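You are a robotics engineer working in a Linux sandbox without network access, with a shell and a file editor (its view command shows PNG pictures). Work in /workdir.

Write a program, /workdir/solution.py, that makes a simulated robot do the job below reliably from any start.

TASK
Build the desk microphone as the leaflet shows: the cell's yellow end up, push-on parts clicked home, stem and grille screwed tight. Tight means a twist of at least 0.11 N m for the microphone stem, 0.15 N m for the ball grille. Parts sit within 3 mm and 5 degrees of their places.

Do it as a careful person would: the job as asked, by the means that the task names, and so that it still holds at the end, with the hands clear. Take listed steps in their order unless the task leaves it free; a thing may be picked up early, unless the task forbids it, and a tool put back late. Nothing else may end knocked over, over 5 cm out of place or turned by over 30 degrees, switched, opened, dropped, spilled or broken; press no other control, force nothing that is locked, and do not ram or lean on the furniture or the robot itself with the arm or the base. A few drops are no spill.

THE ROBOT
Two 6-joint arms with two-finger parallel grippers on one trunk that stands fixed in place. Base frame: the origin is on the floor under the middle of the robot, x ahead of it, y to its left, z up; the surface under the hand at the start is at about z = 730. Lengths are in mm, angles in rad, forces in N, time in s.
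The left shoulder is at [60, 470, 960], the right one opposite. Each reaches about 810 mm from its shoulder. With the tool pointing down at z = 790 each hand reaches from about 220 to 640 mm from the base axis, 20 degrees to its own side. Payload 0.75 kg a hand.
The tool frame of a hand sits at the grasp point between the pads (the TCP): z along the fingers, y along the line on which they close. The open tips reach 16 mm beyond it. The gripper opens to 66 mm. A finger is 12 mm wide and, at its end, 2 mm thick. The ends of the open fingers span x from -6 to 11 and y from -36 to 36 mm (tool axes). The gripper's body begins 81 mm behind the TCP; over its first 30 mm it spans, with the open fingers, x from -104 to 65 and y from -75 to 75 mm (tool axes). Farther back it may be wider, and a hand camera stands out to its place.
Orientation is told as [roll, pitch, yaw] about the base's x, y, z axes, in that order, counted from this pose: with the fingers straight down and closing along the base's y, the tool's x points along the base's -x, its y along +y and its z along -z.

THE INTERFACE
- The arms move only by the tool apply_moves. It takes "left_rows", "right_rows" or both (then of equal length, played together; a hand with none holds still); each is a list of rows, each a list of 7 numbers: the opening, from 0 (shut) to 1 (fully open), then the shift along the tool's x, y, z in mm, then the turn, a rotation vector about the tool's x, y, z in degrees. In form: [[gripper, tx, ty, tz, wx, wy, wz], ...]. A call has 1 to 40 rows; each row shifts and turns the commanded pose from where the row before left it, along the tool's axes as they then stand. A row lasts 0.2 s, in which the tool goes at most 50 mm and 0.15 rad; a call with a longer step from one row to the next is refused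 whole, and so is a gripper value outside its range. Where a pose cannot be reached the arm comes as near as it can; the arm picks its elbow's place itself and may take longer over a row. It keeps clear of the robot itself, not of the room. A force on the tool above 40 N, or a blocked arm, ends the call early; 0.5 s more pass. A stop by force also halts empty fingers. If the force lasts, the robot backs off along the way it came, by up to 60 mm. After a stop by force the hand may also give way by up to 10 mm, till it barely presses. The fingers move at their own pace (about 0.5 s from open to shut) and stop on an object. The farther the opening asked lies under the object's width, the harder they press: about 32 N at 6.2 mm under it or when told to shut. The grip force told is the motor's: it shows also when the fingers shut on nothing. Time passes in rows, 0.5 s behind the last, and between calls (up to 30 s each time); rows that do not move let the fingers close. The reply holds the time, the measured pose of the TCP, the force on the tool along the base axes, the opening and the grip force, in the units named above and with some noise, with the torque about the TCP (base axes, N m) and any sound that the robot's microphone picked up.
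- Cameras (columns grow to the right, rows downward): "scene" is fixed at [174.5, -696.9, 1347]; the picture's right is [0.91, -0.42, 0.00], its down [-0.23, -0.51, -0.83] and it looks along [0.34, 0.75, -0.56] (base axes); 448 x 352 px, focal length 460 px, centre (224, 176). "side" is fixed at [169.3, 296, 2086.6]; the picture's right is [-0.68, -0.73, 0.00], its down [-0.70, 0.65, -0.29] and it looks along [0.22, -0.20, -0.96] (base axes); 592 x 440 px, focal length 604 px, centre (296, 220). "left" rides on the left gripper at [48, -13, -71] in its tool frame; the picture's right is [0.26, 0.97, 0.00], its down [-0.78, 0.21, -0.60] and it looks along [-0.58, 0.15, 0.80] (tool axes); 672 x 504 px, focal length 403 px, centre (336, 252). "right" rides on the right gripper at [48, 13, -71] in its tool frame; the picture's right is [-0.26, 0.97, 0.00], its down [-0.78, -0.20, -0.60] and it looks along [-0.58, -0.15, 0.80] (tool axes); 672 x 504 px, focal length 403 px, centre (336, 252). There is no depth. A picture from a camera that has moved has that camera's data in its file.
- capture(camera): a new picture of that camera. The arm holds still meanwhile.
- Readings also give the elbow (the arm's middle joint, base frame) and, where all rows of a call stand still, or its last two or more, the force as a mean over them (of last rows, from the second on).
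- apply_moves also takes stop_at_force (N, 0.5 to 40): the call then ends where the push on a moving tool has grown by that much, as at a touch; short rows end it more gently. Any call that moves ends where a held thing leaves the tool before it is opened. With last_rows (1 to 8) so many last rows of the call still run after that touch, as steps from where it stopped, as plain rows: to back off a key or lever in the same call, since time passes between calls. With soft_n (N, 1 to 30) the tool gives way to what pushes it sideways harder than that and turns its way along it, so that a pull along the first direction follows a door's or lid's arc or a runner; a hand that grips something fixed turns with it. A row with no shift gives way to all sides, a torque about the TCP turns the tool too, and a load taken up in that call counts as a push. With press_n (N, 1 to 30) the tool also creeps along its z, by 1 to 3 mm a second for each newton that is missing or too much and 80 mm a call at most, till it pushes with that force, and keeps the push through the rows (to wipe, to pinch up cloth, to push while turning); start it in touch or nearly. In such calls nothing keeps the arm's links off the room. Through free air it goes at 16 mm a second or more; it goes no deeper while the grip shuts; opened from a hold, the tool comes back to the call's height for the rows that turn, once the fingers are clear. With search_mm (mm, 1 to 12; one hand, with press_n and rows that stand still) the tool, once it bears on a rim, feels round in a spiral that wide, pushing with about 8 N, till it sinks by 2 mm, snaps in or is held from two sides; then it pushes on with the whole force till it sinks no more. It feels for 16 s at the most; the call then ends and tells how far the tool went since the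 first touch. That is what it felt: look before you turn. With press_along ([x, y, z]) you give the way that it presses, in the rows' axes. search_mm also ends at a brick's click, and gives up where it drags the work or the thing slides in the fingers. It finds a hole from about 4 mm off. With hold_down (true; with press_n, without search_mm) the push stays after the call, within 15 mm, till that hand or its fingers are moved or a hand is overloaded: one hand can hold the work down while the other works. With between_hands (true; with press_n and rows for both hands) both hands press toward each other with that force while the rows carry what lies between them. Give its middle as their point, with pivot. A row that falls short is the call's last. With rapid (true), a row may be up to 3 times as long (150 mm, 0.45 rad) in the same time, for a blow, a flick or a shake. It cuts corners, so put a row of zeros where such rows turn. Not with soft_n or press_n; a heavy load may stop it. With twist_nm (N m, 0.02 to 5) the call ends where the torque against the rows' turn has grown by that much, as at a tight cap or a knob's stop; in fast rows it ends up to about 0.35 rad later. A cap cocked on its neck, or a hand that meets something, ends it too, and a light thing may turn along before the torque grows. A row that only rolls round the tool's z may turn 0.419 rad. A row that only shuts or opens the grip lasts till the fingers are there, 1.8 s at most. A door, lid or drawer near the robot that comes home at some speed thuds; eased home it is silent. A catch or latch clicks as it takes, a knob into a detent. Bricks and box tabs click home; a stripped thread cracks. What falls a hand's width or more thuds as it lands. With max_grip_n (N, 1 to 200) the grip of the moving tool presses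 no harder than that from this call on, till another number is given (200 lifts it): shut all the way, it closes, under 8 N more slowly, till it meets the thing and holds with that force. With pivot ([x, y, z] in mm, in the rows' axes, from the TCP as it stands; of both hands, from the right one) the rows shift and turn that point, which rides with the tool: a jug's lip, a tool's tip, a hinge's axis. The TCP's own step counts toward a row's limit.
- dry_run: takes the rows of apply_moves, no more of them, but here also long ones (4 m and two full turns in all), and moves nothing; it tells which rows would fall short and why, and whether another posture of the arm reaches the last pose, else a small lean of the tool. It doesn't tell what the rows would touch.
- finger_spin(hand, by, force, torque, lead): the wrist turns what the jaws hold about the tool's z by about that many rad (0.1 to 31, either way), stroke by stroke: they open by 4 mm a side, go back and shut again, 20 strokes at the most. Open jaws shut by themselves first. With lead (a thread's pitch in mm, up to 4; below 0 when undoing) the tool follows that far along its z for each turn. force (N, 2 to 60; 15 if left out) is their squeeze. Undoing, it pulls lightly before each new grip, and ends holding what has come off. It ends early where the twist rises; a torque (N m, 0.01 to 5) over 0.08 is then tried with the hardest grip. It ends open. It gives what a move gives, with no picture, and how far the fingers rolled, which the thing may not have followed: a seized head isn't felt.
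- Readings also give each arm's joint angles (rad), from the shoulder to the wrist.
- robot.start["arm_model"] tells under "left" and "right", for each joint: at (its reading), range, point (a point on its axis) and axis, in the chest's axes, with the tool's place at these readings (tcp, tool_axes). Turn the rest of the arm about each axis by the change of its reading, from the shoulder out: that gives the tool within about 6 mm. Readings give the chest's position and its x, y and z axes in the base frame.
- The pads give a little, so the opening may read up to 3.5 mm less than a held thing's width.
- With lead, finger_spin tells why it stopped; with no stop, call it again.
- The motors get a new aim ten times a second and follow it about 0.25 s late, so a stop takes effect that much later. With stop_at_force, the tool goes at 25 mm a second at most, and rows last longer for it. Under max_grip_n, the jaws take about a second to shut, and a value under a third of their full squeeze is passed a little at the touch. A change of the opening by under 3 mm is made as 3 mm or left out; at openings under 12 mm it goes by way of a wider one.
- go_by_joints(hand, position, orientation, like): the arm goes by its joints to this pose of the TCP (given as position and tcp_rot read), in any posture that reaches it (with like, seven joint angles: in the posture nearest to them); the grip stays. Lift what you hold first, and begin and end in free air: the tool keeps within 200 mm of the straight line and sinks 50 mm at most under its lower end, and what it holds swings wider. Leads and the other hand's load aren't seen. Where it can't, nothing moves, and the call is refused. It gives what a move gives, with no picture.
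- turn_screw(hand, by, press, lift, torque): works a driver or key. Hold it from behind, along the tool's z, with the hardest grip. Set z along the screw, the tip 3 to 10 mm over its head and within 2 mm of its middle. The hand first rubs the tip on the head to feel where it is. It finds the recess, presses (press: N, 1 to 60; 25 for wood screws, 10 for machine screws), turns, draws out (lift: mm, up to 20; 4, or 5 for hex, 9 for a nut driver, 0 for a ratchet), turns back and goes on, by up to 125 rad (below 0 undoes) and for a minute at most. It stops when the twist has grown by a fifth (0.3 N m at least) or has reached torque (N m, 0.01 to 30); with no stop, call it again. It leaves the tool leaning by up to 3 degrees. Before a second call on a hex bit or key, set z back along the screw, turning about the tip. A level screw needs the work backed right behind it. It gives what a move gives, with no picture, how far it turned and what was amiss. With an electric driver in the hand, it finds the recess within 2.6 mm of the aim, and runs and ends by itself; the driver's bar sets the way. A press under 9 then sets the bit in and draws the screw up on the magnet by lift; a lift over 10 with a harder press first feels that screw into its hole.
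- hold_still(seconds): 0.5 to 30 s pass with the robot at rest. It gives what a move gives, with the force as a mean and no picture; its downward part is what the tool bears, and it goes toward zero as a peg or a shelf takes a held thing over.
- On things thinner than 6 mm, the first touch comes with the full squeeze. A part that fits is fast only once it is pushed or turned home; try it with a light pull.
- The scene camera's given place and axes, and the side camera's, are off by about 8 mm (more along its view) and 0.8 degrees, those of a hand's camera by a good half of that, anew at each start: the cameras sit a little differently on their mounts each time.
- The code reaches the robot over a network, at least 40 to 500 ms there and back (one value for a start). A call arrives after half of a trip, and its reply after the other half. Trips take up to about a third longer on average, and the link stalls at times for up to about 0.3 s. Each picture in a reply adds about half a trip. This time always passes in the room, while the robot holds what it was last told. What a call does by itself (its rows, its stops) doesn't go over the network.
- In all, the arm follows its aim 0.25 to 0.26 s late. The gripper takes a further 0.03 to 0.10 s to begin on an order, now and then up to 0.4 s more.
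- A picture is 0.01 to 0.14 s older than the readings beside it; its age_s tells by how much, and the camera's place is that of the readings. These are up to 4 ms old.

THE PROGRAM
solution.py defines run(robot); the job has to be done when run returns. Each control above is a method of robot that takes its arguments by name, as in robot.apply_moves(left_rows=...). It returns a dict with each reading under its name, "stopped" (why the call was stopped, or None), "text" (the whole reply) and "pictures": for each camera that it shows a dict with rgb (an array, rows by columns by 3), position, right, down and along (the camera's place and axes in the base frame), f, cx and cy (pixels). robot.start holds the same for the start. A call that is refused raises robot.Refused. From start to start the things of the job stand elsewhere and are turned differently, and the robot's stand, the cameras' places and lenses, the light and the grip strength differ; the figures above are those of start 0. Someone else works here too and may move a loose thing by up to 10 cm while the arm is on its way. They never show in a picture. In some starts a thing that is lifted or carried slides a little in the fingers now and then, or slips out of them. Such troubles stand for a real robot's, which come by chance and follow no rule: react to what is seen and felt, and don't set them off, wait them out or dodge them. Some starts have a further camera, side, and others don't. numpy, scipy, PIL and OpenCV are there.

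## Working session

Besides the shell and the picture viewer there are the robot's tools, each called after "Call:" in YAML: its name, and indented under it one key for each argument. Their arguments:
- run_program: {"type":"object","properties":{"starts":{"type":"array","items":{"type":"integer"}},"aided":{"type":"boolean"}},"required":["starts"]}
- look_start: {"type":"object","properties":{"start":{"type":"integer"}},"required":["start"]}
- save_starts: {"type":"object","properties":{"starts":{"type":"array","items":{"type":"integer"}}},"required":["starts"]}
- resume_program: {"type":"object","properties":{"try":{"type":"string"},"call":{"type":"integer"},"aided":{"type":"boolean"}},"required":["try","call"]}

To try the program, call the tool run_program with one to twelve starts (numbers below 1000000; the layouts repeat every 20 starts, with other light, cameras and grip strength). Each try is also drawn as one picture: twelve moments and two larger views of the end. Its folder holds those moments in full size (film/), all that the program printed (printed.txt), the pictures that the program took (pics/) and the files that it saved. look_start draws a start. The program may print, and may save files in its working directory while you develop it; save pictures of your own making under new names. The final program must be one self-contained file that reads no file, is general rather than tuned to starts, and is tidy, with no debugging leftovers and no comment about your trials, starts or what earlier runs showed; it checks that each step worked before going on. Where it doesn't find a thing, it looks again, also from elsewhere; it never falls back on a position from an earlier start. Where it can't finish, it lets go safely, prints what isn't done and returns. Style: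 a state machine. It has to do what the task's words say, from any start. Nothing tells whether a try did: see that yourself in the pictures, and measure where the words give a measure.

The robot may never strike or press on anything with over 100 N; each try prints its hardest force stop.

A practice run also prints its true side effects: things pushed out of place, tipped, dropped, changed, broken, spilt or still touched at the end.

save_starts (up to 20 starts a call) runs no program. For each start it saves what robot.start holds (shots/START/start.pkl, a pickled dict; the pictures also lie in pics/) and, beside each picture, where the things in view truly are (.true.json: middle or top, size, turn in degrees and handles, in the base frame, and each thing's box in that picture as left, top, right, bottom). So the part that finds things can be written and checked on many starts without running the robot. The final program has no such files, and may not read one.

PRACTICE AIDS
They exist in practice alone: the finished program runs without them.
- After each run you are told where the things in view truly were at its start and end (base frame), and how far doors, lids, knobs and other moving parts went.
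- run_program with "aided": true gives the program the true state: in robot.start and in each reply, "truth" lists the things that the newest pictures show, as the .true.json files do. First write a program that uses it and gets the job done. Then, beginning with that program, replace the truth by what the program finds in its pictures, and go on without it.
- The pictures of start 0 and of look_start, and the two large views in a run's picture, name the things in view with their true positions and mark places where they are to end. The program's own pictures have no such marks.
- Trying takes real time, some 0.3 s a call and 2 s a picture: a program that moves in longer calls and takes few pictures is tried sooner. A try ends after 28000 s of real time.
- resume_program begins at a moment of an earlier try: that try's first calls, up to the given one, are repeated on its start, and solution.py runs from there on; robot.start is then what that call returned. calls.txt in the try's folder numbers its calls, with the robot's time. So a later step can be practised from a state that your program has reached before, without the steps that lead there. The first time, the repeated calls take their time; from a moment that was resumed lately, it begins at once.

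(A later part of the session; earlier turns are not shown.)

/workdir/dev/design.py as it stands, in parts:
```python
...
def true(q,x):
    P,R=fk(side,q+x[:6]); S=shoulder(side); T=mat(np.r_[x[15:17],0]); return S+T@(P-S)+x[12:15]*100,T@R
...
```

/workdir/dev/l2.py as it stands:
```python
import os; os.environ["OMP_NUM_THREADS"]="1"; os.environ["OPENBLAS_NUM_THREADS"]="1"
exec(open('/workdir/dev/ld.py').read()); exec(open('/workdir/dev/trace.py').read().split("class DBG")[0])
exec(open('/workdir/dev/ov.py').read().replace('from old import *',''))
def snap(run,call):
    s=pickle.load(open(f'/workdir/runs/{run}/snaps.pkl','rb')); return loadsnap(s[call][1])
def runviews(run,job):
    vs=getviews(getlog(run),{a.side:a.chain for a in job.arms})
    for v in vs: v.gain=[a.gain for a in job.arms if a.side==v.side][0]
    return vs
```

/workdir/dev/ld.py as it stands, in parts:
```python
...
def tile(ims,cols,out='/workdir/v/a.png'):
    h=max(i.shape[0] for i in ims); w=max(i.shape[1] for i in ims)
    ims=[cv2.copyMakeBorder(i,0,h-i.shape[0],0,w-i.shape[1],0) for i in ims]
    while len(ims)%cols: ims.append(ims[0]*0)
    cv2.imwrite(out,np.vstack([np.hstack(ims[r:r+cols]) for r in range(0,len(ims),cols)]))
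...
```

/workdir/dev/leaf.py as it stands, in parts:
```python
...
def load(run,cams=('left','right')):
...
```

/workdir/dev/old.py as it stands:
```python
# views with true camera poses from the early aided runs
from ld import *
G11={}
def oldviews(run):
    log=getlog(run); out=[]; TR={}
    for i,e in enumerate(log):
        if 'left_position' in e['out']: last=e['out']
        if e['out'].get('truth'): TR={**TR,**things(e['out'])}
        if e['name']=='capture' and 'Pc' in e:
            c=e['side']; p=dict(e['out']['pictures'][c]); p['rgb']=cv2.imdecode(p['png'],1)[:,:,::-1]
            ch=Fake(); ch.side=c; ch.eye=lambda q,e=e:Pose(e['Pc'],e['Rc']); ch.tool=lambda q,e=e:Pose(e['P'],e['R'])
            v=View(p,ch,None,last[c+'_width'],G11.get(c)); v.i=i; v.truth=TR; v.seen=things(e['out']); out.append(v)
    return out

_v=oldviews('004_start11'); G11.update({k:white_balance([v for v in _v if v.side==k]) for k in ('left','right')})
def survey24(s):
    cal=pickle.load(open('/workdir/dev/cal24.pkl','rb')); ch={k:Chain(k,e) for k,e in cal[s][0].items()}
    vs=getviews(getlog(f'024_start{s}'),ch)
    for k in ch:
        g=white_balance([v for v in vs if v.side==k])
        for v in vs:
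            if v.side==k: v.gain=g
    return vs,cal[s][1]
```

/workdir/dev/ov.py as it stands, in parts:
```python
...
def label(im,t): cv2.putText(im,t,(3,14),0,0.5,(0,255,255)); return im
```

```bash
cd /workdir; awk '$1>=900 && $1<=1120' runs/037_start19/dbg.txt | cut -c1-230 | head -120
```

```text
 902   push r 14N miss [-0.5 -0.2  3.7] n8 clicks 3 F[ 2.6  6.2 20.4] w22.8 
 905 == check capsule t=1406
 910   align x4 base [282.3  27.4 751.6] ax [0. 0. 1.] moved [ 0.2  0.3 -0.9] e0.64 c0.76 n41 m0.28 true [286.  25. 758.] tilt 0 yaw -67.0 
 910   align x4 barrel [302.5  36.3 867.6] ax [-0.001  0.004  1.   ] moved [0.  0.3 0.5] e0.58 c0.85 n521 m0.46 true [306.  34. 868.] tilt 0 yaw 53.0 
 910   align x1 capsule [302.3  36.3 920. ] ax [-0.001  0.004  1.   ] moved [-0.2 -0.3  0.4] e0.59 c0.86 n269 m0.46 true [306.  33. 919.] tilt 0 yaw -45.0 
 910 == press capsule t=1410
 926   lower r to [302.4  36.6 938. ] miss [-0.5  0.3 -0.1] n14 trim [ 4.3  3.8  5.6 -5.4  1.  -0.6] F[0.4 1.1 0.5] w0.0 
 940   push r 30N miss [-0.2 -0.7  6. ] n13 clicks 4 F[-0.9  0.3 24.6] w0.0 
 943 == check capsule t=1442
 948   align x4 base [282.   27.2 752.2] ax [0. 0. 1.] moved [-0.3 -0.2  0.5] e0.63 c0.73 n34 m0.24 true [286.  25. 758.] tilt 0 yaw -67.0 
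 948   align x4 barrel [302.4  36.4 867.5] ax [-0.008 -0.004  1.   ] moved [ 0.3  0.4 -0.1] e0.54 c0.83 n527 m0.42 true [306.  34. 868.] tilt 0 yaw 53.0 
 948   align x1 capsule [302.   36.3 919.2] ax [-0.008 -0.004  1.   ] moved [-0.   0.1 -0.3] e0.58 c0.84 n280 m0.44 true [306.  34. 918.] tilt 0 yaw -45.0 
 948 == choose capsule t=1447
 948 == fetch grille t=1447
 948   plan grille right cost 0.3 lean 15 open 65 q [ 0.56  0.64  1.63 -0.31  0.69  1.01] 
 953   search grille [ 501.9 -239.9  771.2] ax [0. 0. 1.] e0.34 c0.88 n219 m0.26 true [ 505. -243.  768.] tilt 0 yaw -85.0 
 969   lower r to [ 501.9 -239.9  775. ] miss [ 0.  -1.   0.3] n14 trim [  7.2  -2.2   7.7 -19.7   7.6   3.3] F[-1.  -0.7 -1. ] w66.0 
 970   shut r grille at [ 502.2 -240.8  775.6] F[ 1.6  1.2 -0.2] w44.7 grip 29.0 
 971   align(hand) x1 grille [ 3.5  1.  12.7] ax [-0.267 -0.003 -0.964] moved [ 1.3  1.  -0.1] e0.39 c0.76 n150 m0.25 true [-0.5 -1.3 17.3] 
 971   align(hand) x1 grille [ 1.7  0.6 14.3] ax [-0.265 -0.001 -0.964] moved [-0.4  0.6  1.5] e0.35 c0.82 n151 m0.24 true [-0.5 -1.3 17.3] 
 972 == carry grille t=1474
 972   dest seat [302.   36.1 930. ] cost 0.1 slant -16 
 972 == offer grille t=1474
 976   align(hand) x1 grille [ 2.9  0.8 12.9] ax [-0.23  -0.003 -0.973] moved [-0.6 -0.2  0.2] e0.46 c0.88 n294 m0.37 true [ 1.8 -4.  15.3] 
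 976   align(hand) x1 grille [ 2.9  0.8 12.9] ax [-0.226 -0.004 -0.974] moved [-0.6 -0.2  0.1] e0.46 c0.87 n296 m0.36 true [ 1.8 -4.  15.3] 
 976   align x4 base [282.4  27.2 752.5] ax [0. 0. 1.] moved [0.4 0.  0.3] e0.74 c0.93 n16 m0.24 true [286.  25. 758.] tilt 0 yaw -67.0 
 976   align x4 barrel [302.8  36.1 868.2] ax [-0.018 -0.001  1.   ] moved [-0.   0.6  0.2] e0.51 c0.78 n433 m0.37 true [306.  34. 868.] tilt 0 yaw 53.0 
 987   lower r to [301.6  36.  936.2] miss [ 0.2  0.4 -0.2] n10 trim [  5.4  -7.1   8.6  -2.4 -16.9  -0. ] F[-1.  -2.8 -2.7] w44.7 
1004   push r 4N miss [-1.6  0.  10.5] n17 clicks 4 F[0.7 1.3 2.4] w44.5 
1006 == carry grille t=1524
1006   dest seat [301.7  36.  930.7] cost 0.2 slant -13 
1006 == offer grille t=1524
1010   align(hand) x1 grille [ 2.9  0.8 13. ] ax [-0.228 -0.002 -0.974] moved [0. 0. 0.] e0.46 c0.88 n294 m0.37 true [ 2.1 -4.8 15. ] 
1010   align(hand) x1 grille [ 2.9  0.8 12.9] ax [-0.227 -0.003 -0.974] moved [ 0.  0. -0.] e0.46 c0.88 n294 m0.37 true [ 2.1 -4.8 15. ] 
1010   align x4 base [282.1  27.1 752. ] ax [0. 0. 1.] moved [-0.4 -0.1 -0.5] e0.74 c0.95 n22 m0.30 true [286.  25. 758.] tilt 0 yaw -67.0 
1010   align x4 barrel [302.4  36.  867.1] ax [-0.015 -0.007  1.   ] moved [ 0.   0.5 -0.3] e0.51 c0.78 n424 m0.37 true [306.  34. 868.] tilt 1 yaw 53.0 
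1017   lower r to [301.4  35.5 935.1] miss [ 0.2 -0.3 -0.3] n6 trim [ 7.  -4.1 11.3 -6.1 -8.1  0.8] F[ 1.8  1.9 -1.3] w44.5 
1049   push r 4N miss [-1.8  0.1  2.8] n32 clicks 4 F[1.  5.5 8.9] w44.4 
1051   heard pop 
1051 == carry grille t=1581
1051   dest seat [301.4  35.6 929.7] cost 0.2 slant -13 
1051 == offer grille t=1581
1055   align(hand) x1 grille [ 2.1  1.  13.7] ax [-0.227 -0.009 -0.974] moved [-0.8  0.2  0.8] e0.41 c0.86 n300 m0.33 true [ 2.  -4.3 15.7] 
1055   align(hand) x1 grille [ 1.6  0.8 14.1] ax [-0.198 -0.009 -0.98 ] moved [-1.3 -0.   1.1] e0.42 c0.91 n272 m0.34 true [ 2.  -4.3 15.7] 
1055   align x4 base [282.5  24.1 753. ] ax [0. 0. 1.] moved [ 0.5 -3.   1. ] e0.22 c0.50 n36 m0.06 true [287.  23. 758.] tilt 0 yaw -69.0 
1055   align x4 barrel [306.6  36.5 869.3] ax [0.086 0.006 0.996] moved [5.3 0.9 0.8] e0.07 c0.02 n394 m0.00 true [268.  42. 940.] tilt 2 yaw 101.0 
1055   !! TROUBLE the barrel is not where it was @ find_assembly < offer
1055 == recover grille t=1584
1058 == carry grille t=1588
1058   dest stand [ 376.  -120.   772.5] cost 3.5 slant -13 
1058 == set_down grille t=1588
1060   align(hand) x1 grille [ 2.4  1.  13.8] ax [-0.229 -0.006 -0.973] moved [ 0.2 -0.   0.1] e0.10 c0.74 n149 m0.06 true [-3.2 -0.9  3.7] 
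1060   align(hand) x1 grille [-2.3  1.6  2.7] ax [-0.207  0.001 -0.978] moved [ -4.4   0.6 -11. ] e0.25 c0.92 n143 m0.19 true [-3.2 -0.9  3.7] 
1064   apply_moves STOPPED stopped in row 1 (right hand): the force on the tool passed its limit at 44 N (the readings are from after the stop); the commanded pose is now the measured one 
1064   !! TROUBLE the right arm was stopped: stopped in row 1 (right hand): the force on the tool passed its limit at 44 N (the readings are from after the stop); the commanded pose is now the measured one @ play < send < glide < 
1064 == recover grille t=1600
1067 == carry grille t=1602
1067   dest stand [ 376.  -120.   760.8] cost 3.5 slant -12 
1067 == set_down grille t=1602
1070   align(hand) x1 grille [-1.7  1.9  3.1] ax [-0.21   0.003 -0.978] moved [0.6 0.3 0.4] e0.03 c0.23 n124 m0.01 true [-15.6  -1.7 -43.4] 
1070   align(hand) x1 grille [-9.5  1.6 -8.6] ax [-0.379  0.002 -0.925] moved [ -7.2   0.  -11.3] e0.14 c0.31 n125 m0.03 true [-15.6  -1.7 -43.4] 
1070   !! TROUBLE the grille does not sit in the hand as it should @ watch_held < set_down
1070 == recover grille t=1605
1073 == carry grille t=1608
1073   dest stand [ 376. -120.  747.] cost 3.5 slant -22 
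1073 == set_down grille t=1608
1075   align(hand) x1 grille [-9.4  1.5 -8.5] ax [-0.38  -0.001 -0.925] moved [ 0.1 -0.1  0.1] e0.14 c0.33 n124 m0.04 true [ -9.5  -1.  -45.1] 
1075   align(hand) x1 grille [-10.5   0.9  -7.7] ax [-0.467  0.    -0.884] moved [-1.1 -0.8  0.9] e0.11 c0.36 n124 m0.03 true [ -9.5  -1.  -45.1] 
1075   !! TROUBLE the grille does not sit in the hand as it should @ watch_held < set_down
1075 == recover grille t=1614
1078 == carry grille t=1617
1078   dest stand [ 376.  -120.   747.1] cost 3.5 slant -22 
1078 == set_down grille t=1617
1079   align(hand) x1 grille [-9.5  1.5 -8.4] ax [-0.377 -0.    -0.926] moved [-0.1 -0.1  0.1] e0.14 c0.33 n124 m0.04 true [ -9.5  -0.7 -45.1] 
1079   align(hand) x1 grille [-9.9  0.9 -8.1] ax [-0.477 -0.005 -0.879] moved [-0.5 -0.6  0.4] e0.11 c0.37 n122 m0.03 true [ -9.5  -0.7 -45.1] 
1079   !! TROUBLE the grille does not sit in the hand as it should @ watch_held < set_down
1079 == recover grille t=1617
1082 == carry grille t=1620
1082   dest stand [ 376.  -120.   747.2] cost 3.5 slant -22 
1082 == set_down grille t=1620
1083   align(hand) x1 grille [-9.6  1.1 -8.4] ax [-0.374 -0.004 -0.927] moved [-0.1 -0.4  0. ] e0.15 c0.33 n124 m0.04 true [ -9.5  -0.8 -45. ] 
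1083   align(hand) x1 grille [-10.1   1.   -8.2] ax [-0.471 -0.004 -0.882] moved [-0.6 -0.5  0.2] e0.10 c0.36 n123 m0.03 true [ -9.5  -0.8 -45. ] 
1083   !! TROUBLE the grille does not sit in the hand as it should @ watch_held < set_down
1083 == recover grille t=1620
1086 == carry grille t=1624
1086   dest stand [ 376.  -120.   747.2] cost 3.5 slant -22 
1086 == set_down grille t=1624
1087   align(hand) x1 grille [-9.7  0.9 -8.3] ax [-0.37  -0.005 -0.929] moved [-0.1 -0.1  0. ] e0.13 c0.33 n124 m0.03 true [ -9.5  -0.9 -45. ] 
1087   align(hand) x1 grille [-10.8   0.9  -7.4] ax [-0.462 -0.006 -0.887] moved [-1.2 -0.2  1. ] e0.10 c0.37 n125 m0.03 true [ -9.5  -0.9 -45. ] 
1087   !! TROUBLE the grille does not sit in the hand as it should @ watch_held < set_down
1087 == recover grille t=1624
1090 == carry grille t=1627
1090   dest stand [ 376.  -120.   747.3] cost 3.5 slant -22 
1090 == set_down grille t=1627
1091   align(hand) x1 grille [-9.8  0.8 -8.2] ax [-0.368 -0.004 -0.93 ] moved [-0.1 -0.1  0.2] e0.12 c0.34 n127 m0.03 true [ -9.7  -1.  -45. ] 
1091   align(hand) x1 grille [-10.4   0.8  -7.6] ax [-0.471 -0.007 -0.882] moved [-0.7 -0.1  0.8] e0.11 c0.39 n122 m0.03 true [ -9.7  -1.  -45. ] 
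1091   !! TROUBLE the grille does not sit in the hand as it should @ watch_held < set_down
1091 == recover grille t=1627
1094 == carry grille t=1630
1094   dest stand [ 376.  -120.   747.4] cost 3.5 slant -22 
1094 == set_down grille t=1630
1095   align(hand) x1 grille [-9.8  0.9 -8.2] ax [-0.373  0.003 -0.928] moved [ 0.   0.1 -0. ] e0.14 c0.32 n126 m0.04 true [ -9.7  -1.1 -45. ] 
1095   align(hand) x1 grille [-10.1   0.5  -7.7] ax [-0.478 -0.013 -0.878] moved [-0.3 -0.4  0.5] e0.11 c0.37 n127 m0.03 true [ -9.7  -1.1 -45. ] 
1095   !! TROUBLE the grille does not sit in the hand as it should @ watch_held < set_down
1095 == recover grille t=1630
1098 == carry grille t=1634
1098   dest stand [ 376.  -120.   747.4] cost 3.5 slant -22 
1098 == set_down grille t=1634
1099   align(hand) x1 grille [-9.9  0.9 -8.1] ax [-0.371  0.002 -0.929] moved [-0.1 -0.1  0.1] e0.14 c0.32 n127 m0.04 true [ -9.8  -1.1 -44.8] 
1099   align(hand) x1 grille [-11.1   0.5  -7.2] ax [-0.457  0.005 -0.889] moved [-1.3 -0.5  1. ] e0.09 c0.37 n127 m0.03 true [ -9.8  -1.1 -44.8] 
1099   !! TROUBLE the grille does not sit in the hand as it should @ watch_held < set_down
1099 == carry grille t=1634
1099   dest stand [ 376.  -120.   747.4] cost 3.5 slant -22 
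1099 == set_down grille t=1634
1100   align(hand) x1 grille [-10.    1.   -8.1] ax [-0.367  0.003 -0.93 ] moved [-0.1  0.1  0. ] e0.14 c0.33 n127 m0.04 true [ -9.8  -1.1 -44.8] 
1100   align(hand) x1 grille [-10.5   0.4  -6.2] ax [-0.495  0.001 -0.869] moved [-0.6 -0.4  1.9] e0.13 c0.36 n115 m0.04 true [ -9.8  -1.1 -44.8] 
1100   !! TROUBLE the grille does not sit in the hand as it should @ watch_held < set_down
1105   apply_moves STOPPED stopped in row 2 (right hand): the force on the tool passed its limit at 40 N (the readings are from after the stop); the commanded pose is now the measured one 
1112 END base true [287.  23. 758.] tilt 0 yaw -69.0
1112 END cap true [275. -12. 773.] tilt 0 yaw -126.0
```

```bash
cd /workdir; awk '$1>=700 && $1<=760' runs/037_start21/dbg.txt | cut -c1-230 | head -60; cat dev/ld.py dev/ov.py dev/path.py dev/wrap.py
```

```text
 700 == check capsule t=853
 705   align x4 base [332.9  41.7 752.2] ax [0. 0. 1.] moved [-0.   0.1  0.1] e0.60 c0.93 n161 m0.47 true [335.  42. 758.] tilt 0 yaw -5.0 
 705   align x4 barrel [335.3  63.5 867. ] ax [0.006 0.012 1.   ] moved [ 0.6 -0.1 -0.6] e0.52 c0.82 n590 m0.40 true [337.  64. 868.] tilt 0 yaw -97.0 
 705   align x1 capsule [335.7  64.  918.7] ax [0.006 0.012 1.   ] moved [ 0.1 -0.1 -0.3] e0.56 c0.80 n315 m0.41 true [337.  64. 918.] tilt 0 yaw -177.0 
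 705 == choose capsule t=857
 705 == fetch grille t=857
 705   plan grille right cost 0.6 lean 28 open 65 q [ 0.99  0.51  1.97 -0.51  0.98 -0.72] 
 711   search grille [ 314.9 -236.4  759.8] ax [-0.362  0.887  0.287] e0.18 c0.86 n261 m0.14 true [ 315. -235.  768.] tilt 0 yaw -74.0 
 711 == choose grille t=869
 711 == fetch grille t=869
 711   plan grille right cost 0.5 lean 28 open 65 q [ 0.98  0.57  1.91 -0.46  1.01 -0.65] 
 716   search grille [ 315.  -236.6  758.5] ax [-0.419  0.847  0.326] e0.19 c0.89 n264 m0.15 true [ 315. -235.  768.] tilt 0 yaw -74.0 
 725   lower r to [ 313.4 -233.3  759.8] miss [-0.3 -0.6 -0.6] n7 trim [ 3.8  0.5  3.5 -8.9 -1.8 -0. ] F[-1.2 -2.5  2.3] w66.0 
 726   shut r grille at [ 314.1 -232.4  758.9] F[ 0.7 -0.2  0.6] w46.6 grip 32.8 
 727   align(hand) x1 grille [ 4.8 -0.5 11.2] ax [-0.679 -0.    -0.734] moved [-1.6 -0.5  0.1] e0.13 c0.88 n188 m0.10 true [ 8.4 -1.7  1.6] 
 727   align(hand) x1 grille [ 0.8 -2.  19.4] ax [-0.643  0.001 -0.766] moved [-5.6 -2.   8.3] e0.17 c0.94 n193 m0.13 true [ 8.4 -1.7  1.6] 
 727   !! TROUBLE the grille does not sit in the hand as it should @ watch_held < fetch
 727 == recover grille t=886
 731 == carry grille t=890
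 731   dest stand [ 280.  -120.   770.9] cost 3.8 slant -43 
 731 == set_down grille t=890
 733   align(hand) x1 grille [ 5.  -0.3 11. ] ax [-0.683 -0.004 -0.731] moved [ 0.1  0.2 -0.1] e0.13 c0.64 n190 m0.07 true [ 9.  -0.3  0.3] 
 733   align(hand) x1 grille [ 0.8 -0.8  8. ] ax [-0.654  0.003 -0.756] moved [-4.1 -0.2 -3.2] e0.14 c0.73 n194 m0.09 true [ 9.  -0.3  0.3] 
 733   !! TROUBLE the grille does not sit in the hand as it should @ watch_held < set_down
 733 == recover grille t=896
 736 == carry grille t=899
 736   dest stand [ 280.  -120.   770.9] cost 3.8 slant -43 
 736 == set_down grille t=899
 737   align(hand) x1 grille [ 4.9 -0.2 11.1] ax [-0.678 -0.004 -0.735] moved [-0.1  0.   0.1] e0.13 c0.60 n192 m0.07 true [ 8.8 -0.8  0.4] 
 737   align(hand) x1 grille [ 1.7 -0.8  9.9] ax [-0.701 -0.003 -0.713] moved [-3.3 -0.6 -1.1] e0.17 c0.68 n181 m0.10 true [ 8.8 -0.8  0.4] 
 737   !! TROUBLE the grille does not sit in the hand as it should @ watch_held < set_down
 737 == recover grille t=899
 740 == carry grille t=902
 740   dest stand [ 280.  -120.   767.7] cost 3.8 slant -44 
 740 == set_down grille t=902
 742   align(hand) x1 grille [ 1.6 -0.9  9.8] ax [-0.699 -0.001 -0.715] moved [-0.  -0.1 -0.1] e0.15 c0.70 n182 m0.09 true [ 8.4 -0.3 -0. ] 
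 742   align(hand) x1 grille [-1.5 -0.9  6.5] ax [-0.743  0.004 -0.669] moved [-3.1 -0.  -3.4] e0.04 c0.77 n202 m0.03 true [ 8.4 -0.3 -0. ] 
 742   !! TROUBLE the grille does not sit in the hand as it should @ watch_held < set_down
 742 == recover grille t=904
 745 == carry grille t=907
 745   dest stand [ 280.  -120.   767.6] cost 3.8 slant -44 
 745 == set_down grille t=907
 746   align(hand) x1 grille [ 1.6 -0.9  9.8] ax [-0.698 -0.004 -0.716] moved [ 0.  0. -0.] e0.16 c0.73 n183 m0.10 true [ 8.7 -0.8  0.2] 
 746   align(hand) x1 grille [-1.4 -1.   6.3] ax [-0.744 -0.003 -0.668] moved [-3.  -0.1 -3.5] e0.03 c0.80 n198 m0.02 true [ 8.7 -0.8  0.2] 
 746   !! TROUBLE the grille does not sit in the hand as it should @ watch_held < set_down
 746 == recover grille t=907
 749 == carry grille t=910
 749   dest stand [ 280.  -120.   767.6] cost 3.8 slant -44 
 749 == set_down grille t=910
 750   align(hand) x1 grille [ 1.8 -0.9  9.6] ax [-0.698 -0.005 -0.716] moved [ 0.1  0.  -0.1] e0.16 c0.68 n182 m0.09 true [ 9.3 -0.7  0.1] 
 750   align(hand) x1 grille [-1.4 -0.9  6.3] ax [-0.739 -0.005 -0.674] moved [-3.   0.  -3.5] e0.03 c0.76 n204 m0.02 true [ 9.3 -0.7  0.1] 
 750   !! TROUBLE the grille does not sit in the hand as it should @ watch_held < set_down
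 750 == recover grille t=910
 753 == carry grille t=914
 753   dest stand [ 280.  -120.   767.6] cost 3.8 slant -44 
 753 == set_down grille t=914
 754   align(hand) x1 grille [ 1.8 -0.9  9.7] ax [-0.698 -0.006 -0.716] moved [-0.   0.   0.1] e0.16 c0.72 n182 m0.10 true [ 8.8 -0.5 -0. ] 
 754   align(hand) x1 grille [-2.  -0.9  6.1] ax [-0.717 -0.005 -0.697] moved [-3.8 -0.  -3.5] e0.03 c0.80 n197 m0.02 true [ 8.8 -0.5 -0. ] 
 754   !! TROUBLE the grille does not sit in the hand as it should @ watch_held < set_down
 754 == recover grille t=914
import sys,glob,pickle,os,time
for f in sorted(glob.glob('/workdir/src/*.py')): exec(compile(open(f).read(),f,'exec'))
np.set_printoptions(suppress=True,linewidth=220,precision=2)
def things(o):
    t=o['truth']; t=t['things'] if isinstance(t,dict) else t
    return {a['name'].split()[-1]:a for a in t}
def getlog(run): return pickle.load(open(f'/workdir/runs/{run}/log.pkl','rb'))
class Fake: pass
def armat(o,side):
    l=Fake(); l.readings=o; return Arm(l,side)
def tile(ims,cols,out='/workdir/v/a.png'):
    h=max(i.shape[0] for i in ims); w=max(i.shape[1] for i in ims)
    ims=[cv2.copyMakeBorder(i,0,h-i.shape[0],0,w-i.shape[1],0) for i in ims]
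    while len(ims)%cols: ims.append(ims[0]*0)
    cv2.imwrite(out,np.vstack([np.hstack(ims[r:r+cols]) for r in range(0,len(ims),cols)]))
def getviews(log,chains=None):
    out=[]; TR={}
    for i,e in enumerate(log):
        if 'left_position' in e['out']: last=e['out']
        if e['out'].get('truth'): TR={**TR,**things(e['out'])}
        if e['name']=='capture':
            for c,p in e['out']['pictures'].items():
                p=dict(p); p['rgb']=cv2.imdecode(p['png'],1)[:,:,::-1]
                A=armat(last,c); A.link.call=lambda *a,**k:{'pictures':{c:p}}
                if chains: A.chain=chains[c]
                v=A.look(); v.i=i; v.truth=TR; v.seen=things(e['out']) if e['out'].get('truth') else {}; out.append(v)
    return out
def static_truth(s):
    import json
    T={}
    for f in glob.glob(f'/workdir/shots/{s%20}/pics/*.true.json'):
        for t in json.load(open(f))['things']: T[t['name'].split()[-1]]=t
    return T
from old import *
def tpose(t,name):
    c=np.array(t['centre'],float); h=dict(capsule=26.6,cell=50).get(name,SHAPES[name].height)
    if name=='base': return Pose(at_height(c,740),rot_z(np.radians(t['yaw']+90)))
    if t['tilt']>60: R=rot_z(np.radians(t['yaw']))@rot_y(np.pi/2)
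    else: R=np.eye(3)
    return Pose(c-R[:,2]*h/2,R)
def overlay(v,things,others=(),size=220,out=440,rot=True,centre=None):
    c=v.project(things[0].middle if centre is None else centre); k=out/size
    M=np.array([[k,0,out/2-k*c[0]],[0,k,out/2-k*c[1]]])
    im=cv2.warpAffine(v.rgb[:,:,::-1],M,(out,out),flags=cv2.INTER_CUBIC); im=(255*(im/255.)**0.7).astype(np.uint8)
    for p in v.project(edges_in_sight(things,v,others)[0]):
        q=M@np.r_[p,1]; cv2.circle(im,tuple((q*16).round().astype(int).tolist()),14,(0,0,255),-1,cv2.LINE_AA,4)
    return np.ascontiguousarray(im[::-1,::-1]) if rot else im
def label(im,t): cv2.putText(im,t,(3,14),0,0.5,(0,255,255)); return im
exec(open('/workdir/dev/l2.py').read())
import sys
run,call,a,b,side=sys.argv[1],*map(int,sys.argv[2:5]),sys.argv[5]
job=snap(run,call); log=getlog(run); A=[x for x in job.arms if x.side==side][0]
np.set_printoptions(precision=1)
tip=A.tip if len(sys.argv)<7 else vec(*eval(sys.argv[6]))
print('stud',job.world.stud)
for i in range(a,b):
    o=log[i]['out']
    if 'left_position' not in o: print(i,log[i]['name']); continue
    A.link.readings=o; A.tip=tip
    print(i,log[i]['name'][:5],len(log[i]['args'].get(side+'_rows',[])),A.pose.p,'F',np.array(o[side+'_ft_force']),'w',o[side+'_width'],o.get('heard') or '')


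import pickle, time
np.set_printoptions(suppress=True,linewidth=220,precision=2)
TR={}
def things(o):
    t=o['truth']; t=t['things'] if isinstance(t,dict) else t
    return {a['name'].split()[-1]:a for a in t}
class Log:
    def __init__(s,robot):
        s.r=robot; s.log=[]; s.start=robot.start; s.Refused=robot.Refused; s.add('start',{},robot.start)
    def add(s,n,k,o):
        d={a:b for a,b in o.items() if a!='pictures'}
        d['pictures']={c:{**{a:b for a,b in p.items() if a!='rgb'},'png':cv2.imencode('.png',p['rgb'][:,:,::-1])[1]} for c,p in o.get('pictures',{}).items() if c in ('left','right')}
        s.log.append(dict(name=n,args=k,out=d))
        if o.get('truth'): TR.update(things(o))
    def __getattr__(s,n):
        f=getattr(s.r,n)
        def g(**k):
            o=f(**k); s.add(n,k,o)
            return o
        return g
    def save(s): pickle.dump(s.log,open('log.pkl','wb'))
```

```bash
cd /workdir; python dev/path.py 037_start19 1006 976 1056 right "(3,1,44)" | cut -c1-150; cat > /tmp/a.py <<'E'
exec(open('/workdir/dev/l2.py').read())
job=snap('037_start21',727); vs=runviews('037_start21',job)
ims=[]
for v in vs:
    if v.i in (714,716,727,733):
        ims.append(label(np.ascontiguousarray(v.rgb[::-1,::-1,::-1]),str(v.i)))
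print([v.i for v in vs if v.i>700][:12])
tile(ims,2)
E
python /tmp/a.py
```

```text
stud [302.8  35.5 764.5]
976 capture
977 apply 4 [309.   40.1 957.8] F [-3.8 -8.6 -4.2] w 44.7 
978 apply 1 [308.4  41.6 953.8] F [4.  7.2 1.9] w 44.7 
979 apply 1 [305.8  40.6 938.6] F [3.8 8.6 1.7] w 44.7 
980 apply 1 [304.3  41.9 938.3] F [ 2.5  5.2 -1. ] w 44.7 
981 apply 1 [305.   43.7 937. ] F [4.  8.  0.8] w 44.7 
982 apply 1 [304.   42.7 930.6] F [ 4.  10.1  0.7] w 44.7 
983 apply 1 [303.1  40.4 930. ] F [-0.9 -0.9 -4.1] w 44.7 
984 apply 1 [305.7  43.4 932.5] F [ 2.5  6.3 -0.4] w 44.7 
985 apply 1 [305.6  41.2 932.7] F [ 0.1  0.6 -2.3] w 44.7 
986 apply 1 [304.8  40.3 932.8] F [-1.8 -3.  -2.6] w 44.7 
987 apply 1 [305.2  42.6 933.6] F [-1.  -2.8 -2.7] w 44.7 
988 apply 1 [304.7  44.  931. ] F [ 2.   4.  -0.7] w 44.7 
989 apply 1 [304.4  42.6 928.9] F [ 1.9  4.3 -0.8] w 44.7 
990 apply 1 [304.9  42.8 928. ] F [4.4 7.1 1.6] w 44.7 
991 apply 1 [304.2  41.9 926.3] F [1.3 3.6 0.9] w 44.7 
992 apply 1 [305.   43.8 924.6] F [2.4 4.8 0.2] w 44.7 
993 apply 1 [305.3  42.6 923.3] F [2.9 8.1 0.5] w 44.7 
994 apply 1 [305.6  43.2 922.9] F [3.1 7.  1.5] w 44.7 
995 apply 1 [305.3  41.6 922.5] F [ 0.8  1.3 -0.7] w 44.7 
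996 apply 1 [304.4  40.6 921.3] F [-1.7 -2.4  0.5] w 44.7 
997 apply 21 [302.9  41.  919. ] F [0.9 1.  1.3] w 44.7 
998 apply 1 [303.5  41.6 918.4] F [2.  2.8 1.3] w 44.7 
999 apply 21 [303.4  40.8 915.1] F [ 0.5 -1.1 -1.1] w 44.7 
1000 apply 1 [303.6  41.8 914.8] F [1.  1.7 1.9] w 44.7 
1001 apply 21 [303.   39.7 910.7] F [-0.9 -2.  -1. ] w 44.7 
1002 apply 1 [304.1  41.5 911.1] F [0.2 1.3 2.1] w 44.7 
1003 apply 21 [303.4  41.1 907.2] F [-0.5 -0.7 -0.5] w 44.5 
1004 apply 1 [304.   42.2 907. ] F [0.7 1.3 2.4] w 44.5 
1005 apply 2 [304.2  41.7 906.9] F [-1.  -2.3 -1.9] w 44.5 
1006 apply 4 [304.   41.7 955. ] F [-2.2 -6.2 -3.7] w 44.5 
1007 apply 4 [329.5  15.1 978.3] F [5.3 8.4 2.7] w 44.5 
1008 capture
1009 apply 5 [267.8  49.  975.5] F [-3.7 -9.1 -4.1] w 44.5 
1010 capture
1011 apply 4 [310.1  40.1 959.4] F [-0.1  2.   2.1] w 44.5 
1012 apply 1 [308.8  40.3 953.1] F [3.2 6.5 1.4] w 44.5 
1013 apply 1 [306.8  41.2 941.5] F [3.7 7.5 1. ] w 44.5 
1014 apply 1 [303.5  42.5 937.4] F [3.4 6.1 1.7] w 44.5 
1015 apply 1 [303.6  41.8 934.9] F [2.7 4.3 1. ] w 44.5 
1016 apply 1 [303.6  41.8 932.8] F [3.2 6.4 1.6] w 44.5 
1017 apply 1 [304.9  41.4 932.5] F [ 1.8  1.9 -1.3] w 44.5 
1018 apply 1 [304.3  40.8 926.5] F [4.6 7.9 1.4] w 44.5 
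1019 apply 1 [304.9  42.2 923.7] F [4.  5.7 1.4] w 44.5 
1020 apply 1 [304.2  42.2 923.3] F [2.6 4.3 1.1] w 44.5 
1021 apply 1 [303.8  41.4 921.8] F [1.6 3.7 1.7] w 44.5 
1022 apply 1 [303.8  41.1 920.8] F [1.9 3.9 0.8] w 44.5 
1023 apply 1 [304.5  41.8 920.1] F [2.2 2.1 1.6] w 44.5 
1024 apply 1 [304.1  41.1 918.7] F [-0.1  1.3  2.1] w 44.5 
1025 apply 1 [304.4  41.1 917.5] F [-0.4 -2.  -2.1] w 44.5 
1026 apply 1 [304.7  42.  916.5] F [1.6 2.9 2.2] w 44.5 
1027 apply 1 [304.2  40.9 913.8] F [1.2 0.  1. ] w 44.5 
1028 apply 1 [305.   42.3 913.1] F [1.4 1.  0.2] w 44.5 
1029 apply 1 [304.7  41.8 909.3] F [2.  3.5 1.5] w 44.5 
1030 apply 1 [304.7  41.9 909.2] F [ 0.4 -0.2  0.2] w 44.5 
1031 apply 1 [305.4  42.3 908.4] F [ 0.9 -0.3  1.2] w 44.5 
1032 apply 1 [303.7  41.2 906.1] F [1.  1.3 2.1] w 44.5 
1033 apply 1 [304.5  41.9 906.1] F [-2.1 -3.6  0.4] w 44.5 
1034 apply 1 [305.7  41.9 905.9] F [ 0.2 -0.4  1.4] w 44.5 
1035 apply 1 [303.8  41.2 902.3] F [-0.8 -1.   0.4] w 44.5 
1036 apply 1 [306.2  43.2 902.7] F [-0.1 -0.5  1.3] w 44.5 
1037 apply 1 [305.8  42.7 901.7] F [0.5 1.6 0.8] w 44.5 
1038 apply 1 [304.1  41.8 898.5] F [-0.3 -0.5  1.7] w 44.5 
1039 apply 1 [304.1  41.9 898.5] F [-2.8 -5.4 -1. ] w 44.5 
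1040 apply 1 [304.7  43.5 898.1] F [-0.2 -1.7  3.5] w 44.5 
1041 apply 1 [304.7  43.5 898.1] F [0.8 1.6 7. ] w 44.5 
1042 apply 21 [303.8  43.2 898.4] F [0.6 2.3 6.5] w 44.4 
1043 apply 1 [303.9  43.2 898.3] F [1.  2.2 7.2] w 44.4 
1044 apply 21 [303.8  42.  898.4] F [0.9 3.3 8.8] w 44.4 
1045 apply 1 [303.8  42.1 898.4] F [0.4 2.6 8.1] w 44.4 
1046 apply 21 [303.5  42.5 898.4] F [0.2 3.2 7.9] w 44.4 
1047 apply 1 [303.6  42.4 898.4] F [1.1 2.6 7.2] w 44.4 
1048 apply 21 [303.5  42.1 898.4] F [ 0.5  3.4 10.1] w 44.4 
1049 apply 1 [303.6  42.1 898.4] F [1.  5.5 8.9] w 44.4 
1050 apply 2 [303.1  42.  898.4] F [-0.4 -1.2 -4.6] w 44.4 
1051 apply 4 [303.4  38.5 950.6] F [-1.9 -2.5 -5. ] w 44.3 pop
1052 apply 4 [329.1  12.6 972.8] F [ 0.2 -0.2 -4.7] w 44.3 
1053 capture
1054 apply 5 [265.9  47.4 970. ] F [-4.  -8.9 -4.1] w 44.3 
1055 capture
[703, 705, 709, 711, 714, 716, 727, 733, 737, 742, 746, 750]
```

View /workdir/v/a.png

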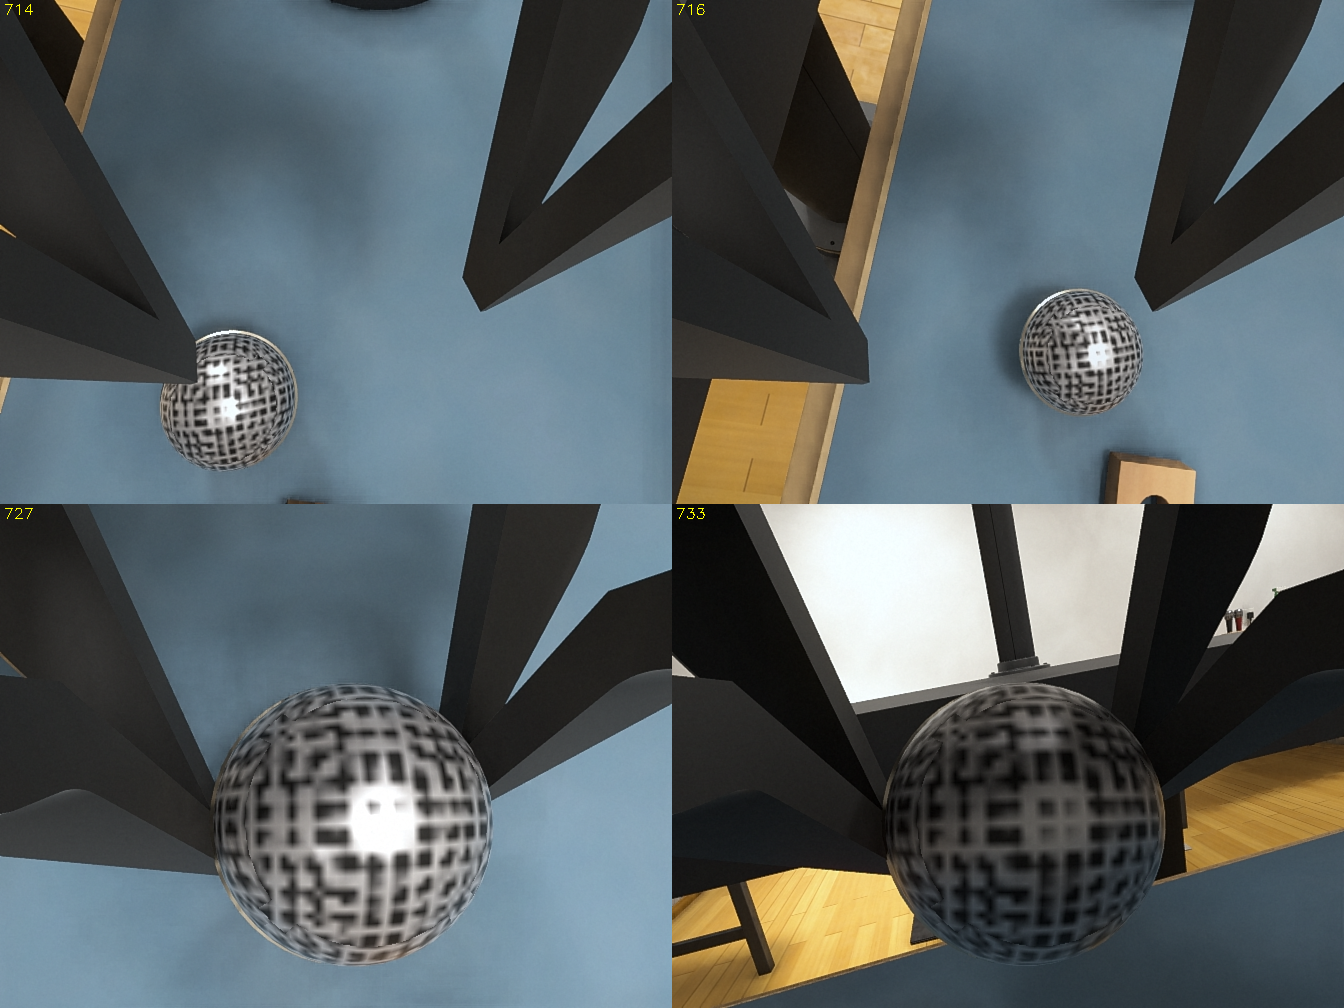

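```bash
cd /workdir; grep -h "search grille" runs/03[4-7]_start*/dbg.txt | cut -c1-150 | awk '{print}' | head -50; python - <<'E'
import json,glob
for s in range(20):
    T={}
    for f in glob.glob(f'/workdir/shots/{s}/pics/*.true.json'):
        for t in json.load(open(f))['things']: T[t['name'].split()[-1]]=t
    print(s,{k:v.get('tilt') for k,v in T.items() if v.get('tilt')})
E
```

```text
  60   search grille [ 568.8 -221.6  766.7] ax [0. 0. 1.] e0.34 c0.79 n562 m0.25 true [ 572. -218.  768.] tilt 0 yaw -110.0 (17.8s)
 671   search grille [ 568.7 -223.3  768.6] ax [0. 0. 1.] e0.30 c0.78 n232 m0.20 true [ 572. -218.  768.] tilt 0 yaw -110.0 
  60   search grille [ 555.9 -189.7  767.1] ax [0. 0. 1.] e0.37 c0.77 n644 m0.27 true [ 552. -191.  768.] tilt 0 yaw 124.0 (16.3s)
 153   search grille [ 555.1 -189.2  769.2] ax [0. 0. 1.] e0.42 c0.95 n54 m0.26 true [ 552. -191.  768.] tilt 0 yaw 124.0 (4.0s)
 211   search grille [477.    1.7 786.7] ax [0. 0. 1.] e0.22 c0.97 n74 m0.15 true [ 552. -191.  768.] tilt 0 yaw 124.0 (2.2s)
 216   search grille NONE 0.07985492960937778 true [ 552. -191.  768.] tilt 0 yaw 124.0 
 242   search grille [ 555.1 -190.3  770.4] ax [0. 0. 1.] e0.36 c0.96 n110 m0.27 true [ 552. -191.  768.] tilt 0 yaw 124.0 (3.9s)
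 270   search grille [ 556.5 -189.9  767. ] ax [0. 0. 1.] e0.36 c0.84 n142 m0.25 true [ 552. -191.  768.] tilt 0 yaw 124.0 (4.9s)
 294   search grille [ 555.7 -189.8  767.6] ax [0. 0. 1.] e0.41 c0.93 n52 m0.24 true [ 552. -191.  768.] tilt 0 yaw 124.0 (4.2s)
 316   search grille [477.4   2.  787.4] ax [0. 0. 1.] e0.22 c0.98 n72 m0.15 true [ 552. -191.  768.] tilt 0 yaw 124.0 (2.5s)
 321   search grille NONE 0.07432261761776304 true [ 552. -191.  768.] tilt 0 yaw 124.0 
 347   search grille [ 555.6 -190.1  769.7] ax [0. 0. 1.] e0.35 c0.97 n111 m0.27 true [ 552. -191.  768.] tilt 0 yaw 124.0 (3.9s)
 375   search grille [ 557.4 -189.7  766.1] ax [0. 0. 1.] e0.36 c0.83 n145 m0.25 true [ 552. -191.  768.] tilt 0 yaw 124.0 (4.8s)
 399   search grille [ 555.  -189.4  769.4] ax [0. 0. 1.] e0.41 c0.93 n55 m0.25 true [ 552. -191.  768.] tilt 0 yaw 124.0 (3.6s)
  60   search grille [ 502.3 -239.7  769.4] ax [0. 0. 1.] e0.35 c0.85 n609 m0.28 true [ 505. -243.  768.] tilt 0 yaw -85.0 (18.6s)
  81   search grille [ 501.3 -238.6  773.5] ax [0. 0. 1.] e0.31 c0.98 n104 m0.23 true [ 505. -243.  768.] tilt 0 yaw -85.0 (2.9s)
 105   search grille [ 500.2 -239.9  774.3] ax [0. 0. 1.] e0.31 c0.89 n108 m0.21 true [ 505. -243.  768.] tilt 0 yaw -85.0 (2.9s)
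 251   search grille [ 502.  -238.8  771.5] ax [0. 0. 1.] e0.31 c0.96 n148 m0.25 true [ 505. -243.  768.] tilt 0 yaw -85.0 (3.1s)
 284   search grille [ 501.4 -239.8  770.7] ax [0. 0. 1.] e0.33 c0.92 n181 m0.26 true [ 505. -243.  768.] tilt 0 yaw -85.0 (5.3s)
 306   search grille [ 500.5 -238.3  774. ] ax [0. 0. 1.] e0.33 c0.98 n106 m0.25 true [ 505. -243.  768.] tilt 0 yaw -85.0 (3.2s)
 330   search grille [ 500.2 -239.8  773.6] ax [0. 0. 1.] e0.33 c0.88 n108 m0.23 true [ 505. -243.  768.] tilt 0 yaw -85.0 (3.1s)
 358   search grille [ 501.9 -239.6  774. ] ax [0. 0. 1.] e0.31 c0.97 n147 m0.25 true [ 505. -243.  768.] tilt 0 yaw -85.0 (3.4s)
 391   search grille [ 502.2 -239.9  769.5] ax [0. 0. 1.] e0.34 c0.92 n180 m0.27 true [ 505. -243.  768.] tilt 0 yaw -85.0 (5.4s)
 413   search grille [ 501.1 -238.2  773.2] ax [0. 0. 1.] e0.31 c0.97 n107 m0.24 true [ 505. -243.  768.] tilt 0 yaw -85.0 (3.1s)
 437   search grille [ 500.4 -239.8  773.4] ax [0. 0. 1.] e0.32 c0.89 n102 m0.22 true [ 505. -243.  768.] tilt 0 yaw -85.0 (3.0s)
 465   search grille [ 502.  -239.5  773.6] ax [0. 0. 1.] e0.31 c0.97 n145 m0.25 true [ 505. -243.  768.] tilt 0 yaw -85.0 (3.2s)
  60   search grille [ 550.  -271.4  767.3] ax [0. 0. 1.] e0.33 c0.82 n589 m0.26 true [ 556. -270.  768.] tilt 0 yaw 96.0 (16.9s)
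 481   search grille [ 550.5 -271.9  766.2] ax [0. 0. 1.] e0.32 c0.89 n80 m0.21 true [ 556. -270.  768.] tilt 0 yaw 96.0 (2.3s)
 767   search grille [ 548.6 -271.7  768.7] ax [0. 0. 1.] e0.25 c0.78 n233 m0.17 true [ 556. -270.  768.] tilt 0 yaw 96.0 
  60   search grille [ 533.8 -273.9  767.6] ax [0. 0. 1.] e0.41 c0.79 n504 m0.30 true [ 531. -271.  768.] tilt 0 yaw 171.0 (17.4s)
 660   search grille [ 532.3 -273.7  768.7] ax [0. 0. 1.] e0.26 c0.78 n254 m0.19 true [ 531. -271.  768.] tilt 0 yaw 171.0 
  60   search grille [ 508.6 -196.4  767.7] ax [0. 0. 1.] e0.35 c0.76 n638 m0.25 true [ 505. -196.  768.] tilt 0 yaw 141.0 (18.8s)
 674   search grille [ 508.7 -196.4  768. ] ax [0. 0. 1.] e0.26 c0.75 n231 m0.17 true [ 505. -196.  768.] tilt 0 yaw 141.0 
  60   search grille [ 557.4 -190.5  767.5] ax [0. 0. 1.] e0.34 c0.84 n133 m0.24 true [ 552. -191.  768.] tilt 0 yaw 124.0 (3.1s)
 769   search grille [ 556.6 -190.3  769.7] ax [0. 0. 1.] e0.26 c0.71 n239 m0.17 true [ 552. -191.  768.] tilt 0 yaw 124.0 
  60   search grille [ 501.4 -239.7  770. ] ax [0. 0. 1.] e0.31 c0.91 n188 m0.24 true [ 505. -243.  768.] tilt 0 yaw -85.0 (3.3s)
 209   search grille [ 500.7 -239.3  771.1] ax [0. 0. 1.] e0.32 c0.92 n192 m0.25 true [ 505. -243.  768.] tilt 0 yaw -85.0 (3.2s)
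 247   search grille [ 499.9 -239.   772.4] ax [0. 0. 1.] e0.35 c0.92 n145 m0.27 true [ 505. -243.  768.] tilt 0 yaw -85.0 (2.4s)
 285   search grille [ 502.3 -240.9  769. ] ax [0. 0. 1.] e0.35 c0.85 n282 m0.27 true [ 505. -243.  768.] tilt 0 yaw -85.0 (3.7s)
 318   search grille [ 501.5 -240.   769.4] ax [0. 0. 1.] e0.31 c0.92 n185 m0.24 true [ 505. -243.  768.] tilt 0 yaw -85.0 (3.3s)
 356   search grille [ 500.4 -239.6  772.1] ax [0. 0. 1.] e0.34 c0.93 n194 m0.27 true [ 505. -243.  768.] tilt 0 yaw -85.0 (3.3s)
 394   search grille [ 500.1 -239.2  772.7] ax [0. 0. 1.] e0.35 c0.92 n148 m0.27 true [ 505. -243.  768.] tilt 0 yaw -85.0 (2.7s)
 432   search grille [ 502.5 -240.7  769. ] ax [0. 0. 1.] e0.36 c0.84 n286 m0.27 true [ 505. -243.  768.] tilt 0 yaw -85.0 (3.3s)
 465   search grille [ 501.5 -240.1  769.9] ax [0. 0. 1.] e0.33 c0.92 n176 m0.26 true [ 505. -243.  768.] tilt 0 yaw -85.0 (3.1s)
 953   search grille [ 501.9 -239.9  771.2] ax [0. 0. 1.] e0.34 c0.88 n219 m0.26 true [ 505. -243.  768.] tilt 0 yaw -85.0 
  60   search grille [ 314.8 -238.9  770.5] ax [-0.474  0.847  0.241] e0.17 c0.83 n195 m0.12 true [ 315. -235.  768.] tilt 0 yaw -74.0 (3.5s)
 139   search grille NONE 0.1514484948902258 true [ 315. -235.  768.] tilt 0 yaw -74.0 (3.1s)
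 711   search grille [ 314.9 -236.4  759.8] ax [-0.362  0.887  0.287] e0.18 c0.86 n261 m0.14 true [ 315. -235.  768.] tilt 0 yaw -74.0 
 716   search grille [ 315.  -236.6  758.5] ax [-0.419  0.847  0.326] e0.19 c0.89 n264 m0.15 true [ 315. -235.  768.] tilt 0 yaw -74.0 
  60   search grille [ 545.8 -322.8  769.6] ax [0. 0. 1.] e0.37 c0.88 n199 m0.28 true [ 543. -322.  768.] tilt 0 yaw 130.0 (3.5s)
0 {'stem': 90, 'barrel': 90}
1 {'stem': 90, 'barrel': 90}
2 {'stem': 90, 'barrel': 90}
3 {'stem': 90, 'barrel': 90}
4 {'stem': 90, 'barrel': 90}
5 {'stem': 90, 'barrel': 90}
6 {'stem': 90, 'barrel': 90}
7 {'stem': 90, 'barrel': 90}
8 {'stem': 90, 'barrel': 90}
9 {'stem': 90, 'barrel': 90}
10 {'stem': 90, 'barrel': 90}
11 {'stem': 90, 'barrel': 90}
12 {'stem': 90, 'barrel': 90}
13 {'stem': 90, 'barrel': 90}
14 {'stem': 90, 'barrel': 90}
15 {'stem': 90, 'barrel': 90}
16 {'stem': 90, 'barrel': 90}
17 {'stem': 90, 'barrel': 90}
18 {'stem': 90, 'barrel': 90}
19 {'knob': 90, 'stem': 90, 'barrel': 90}
```

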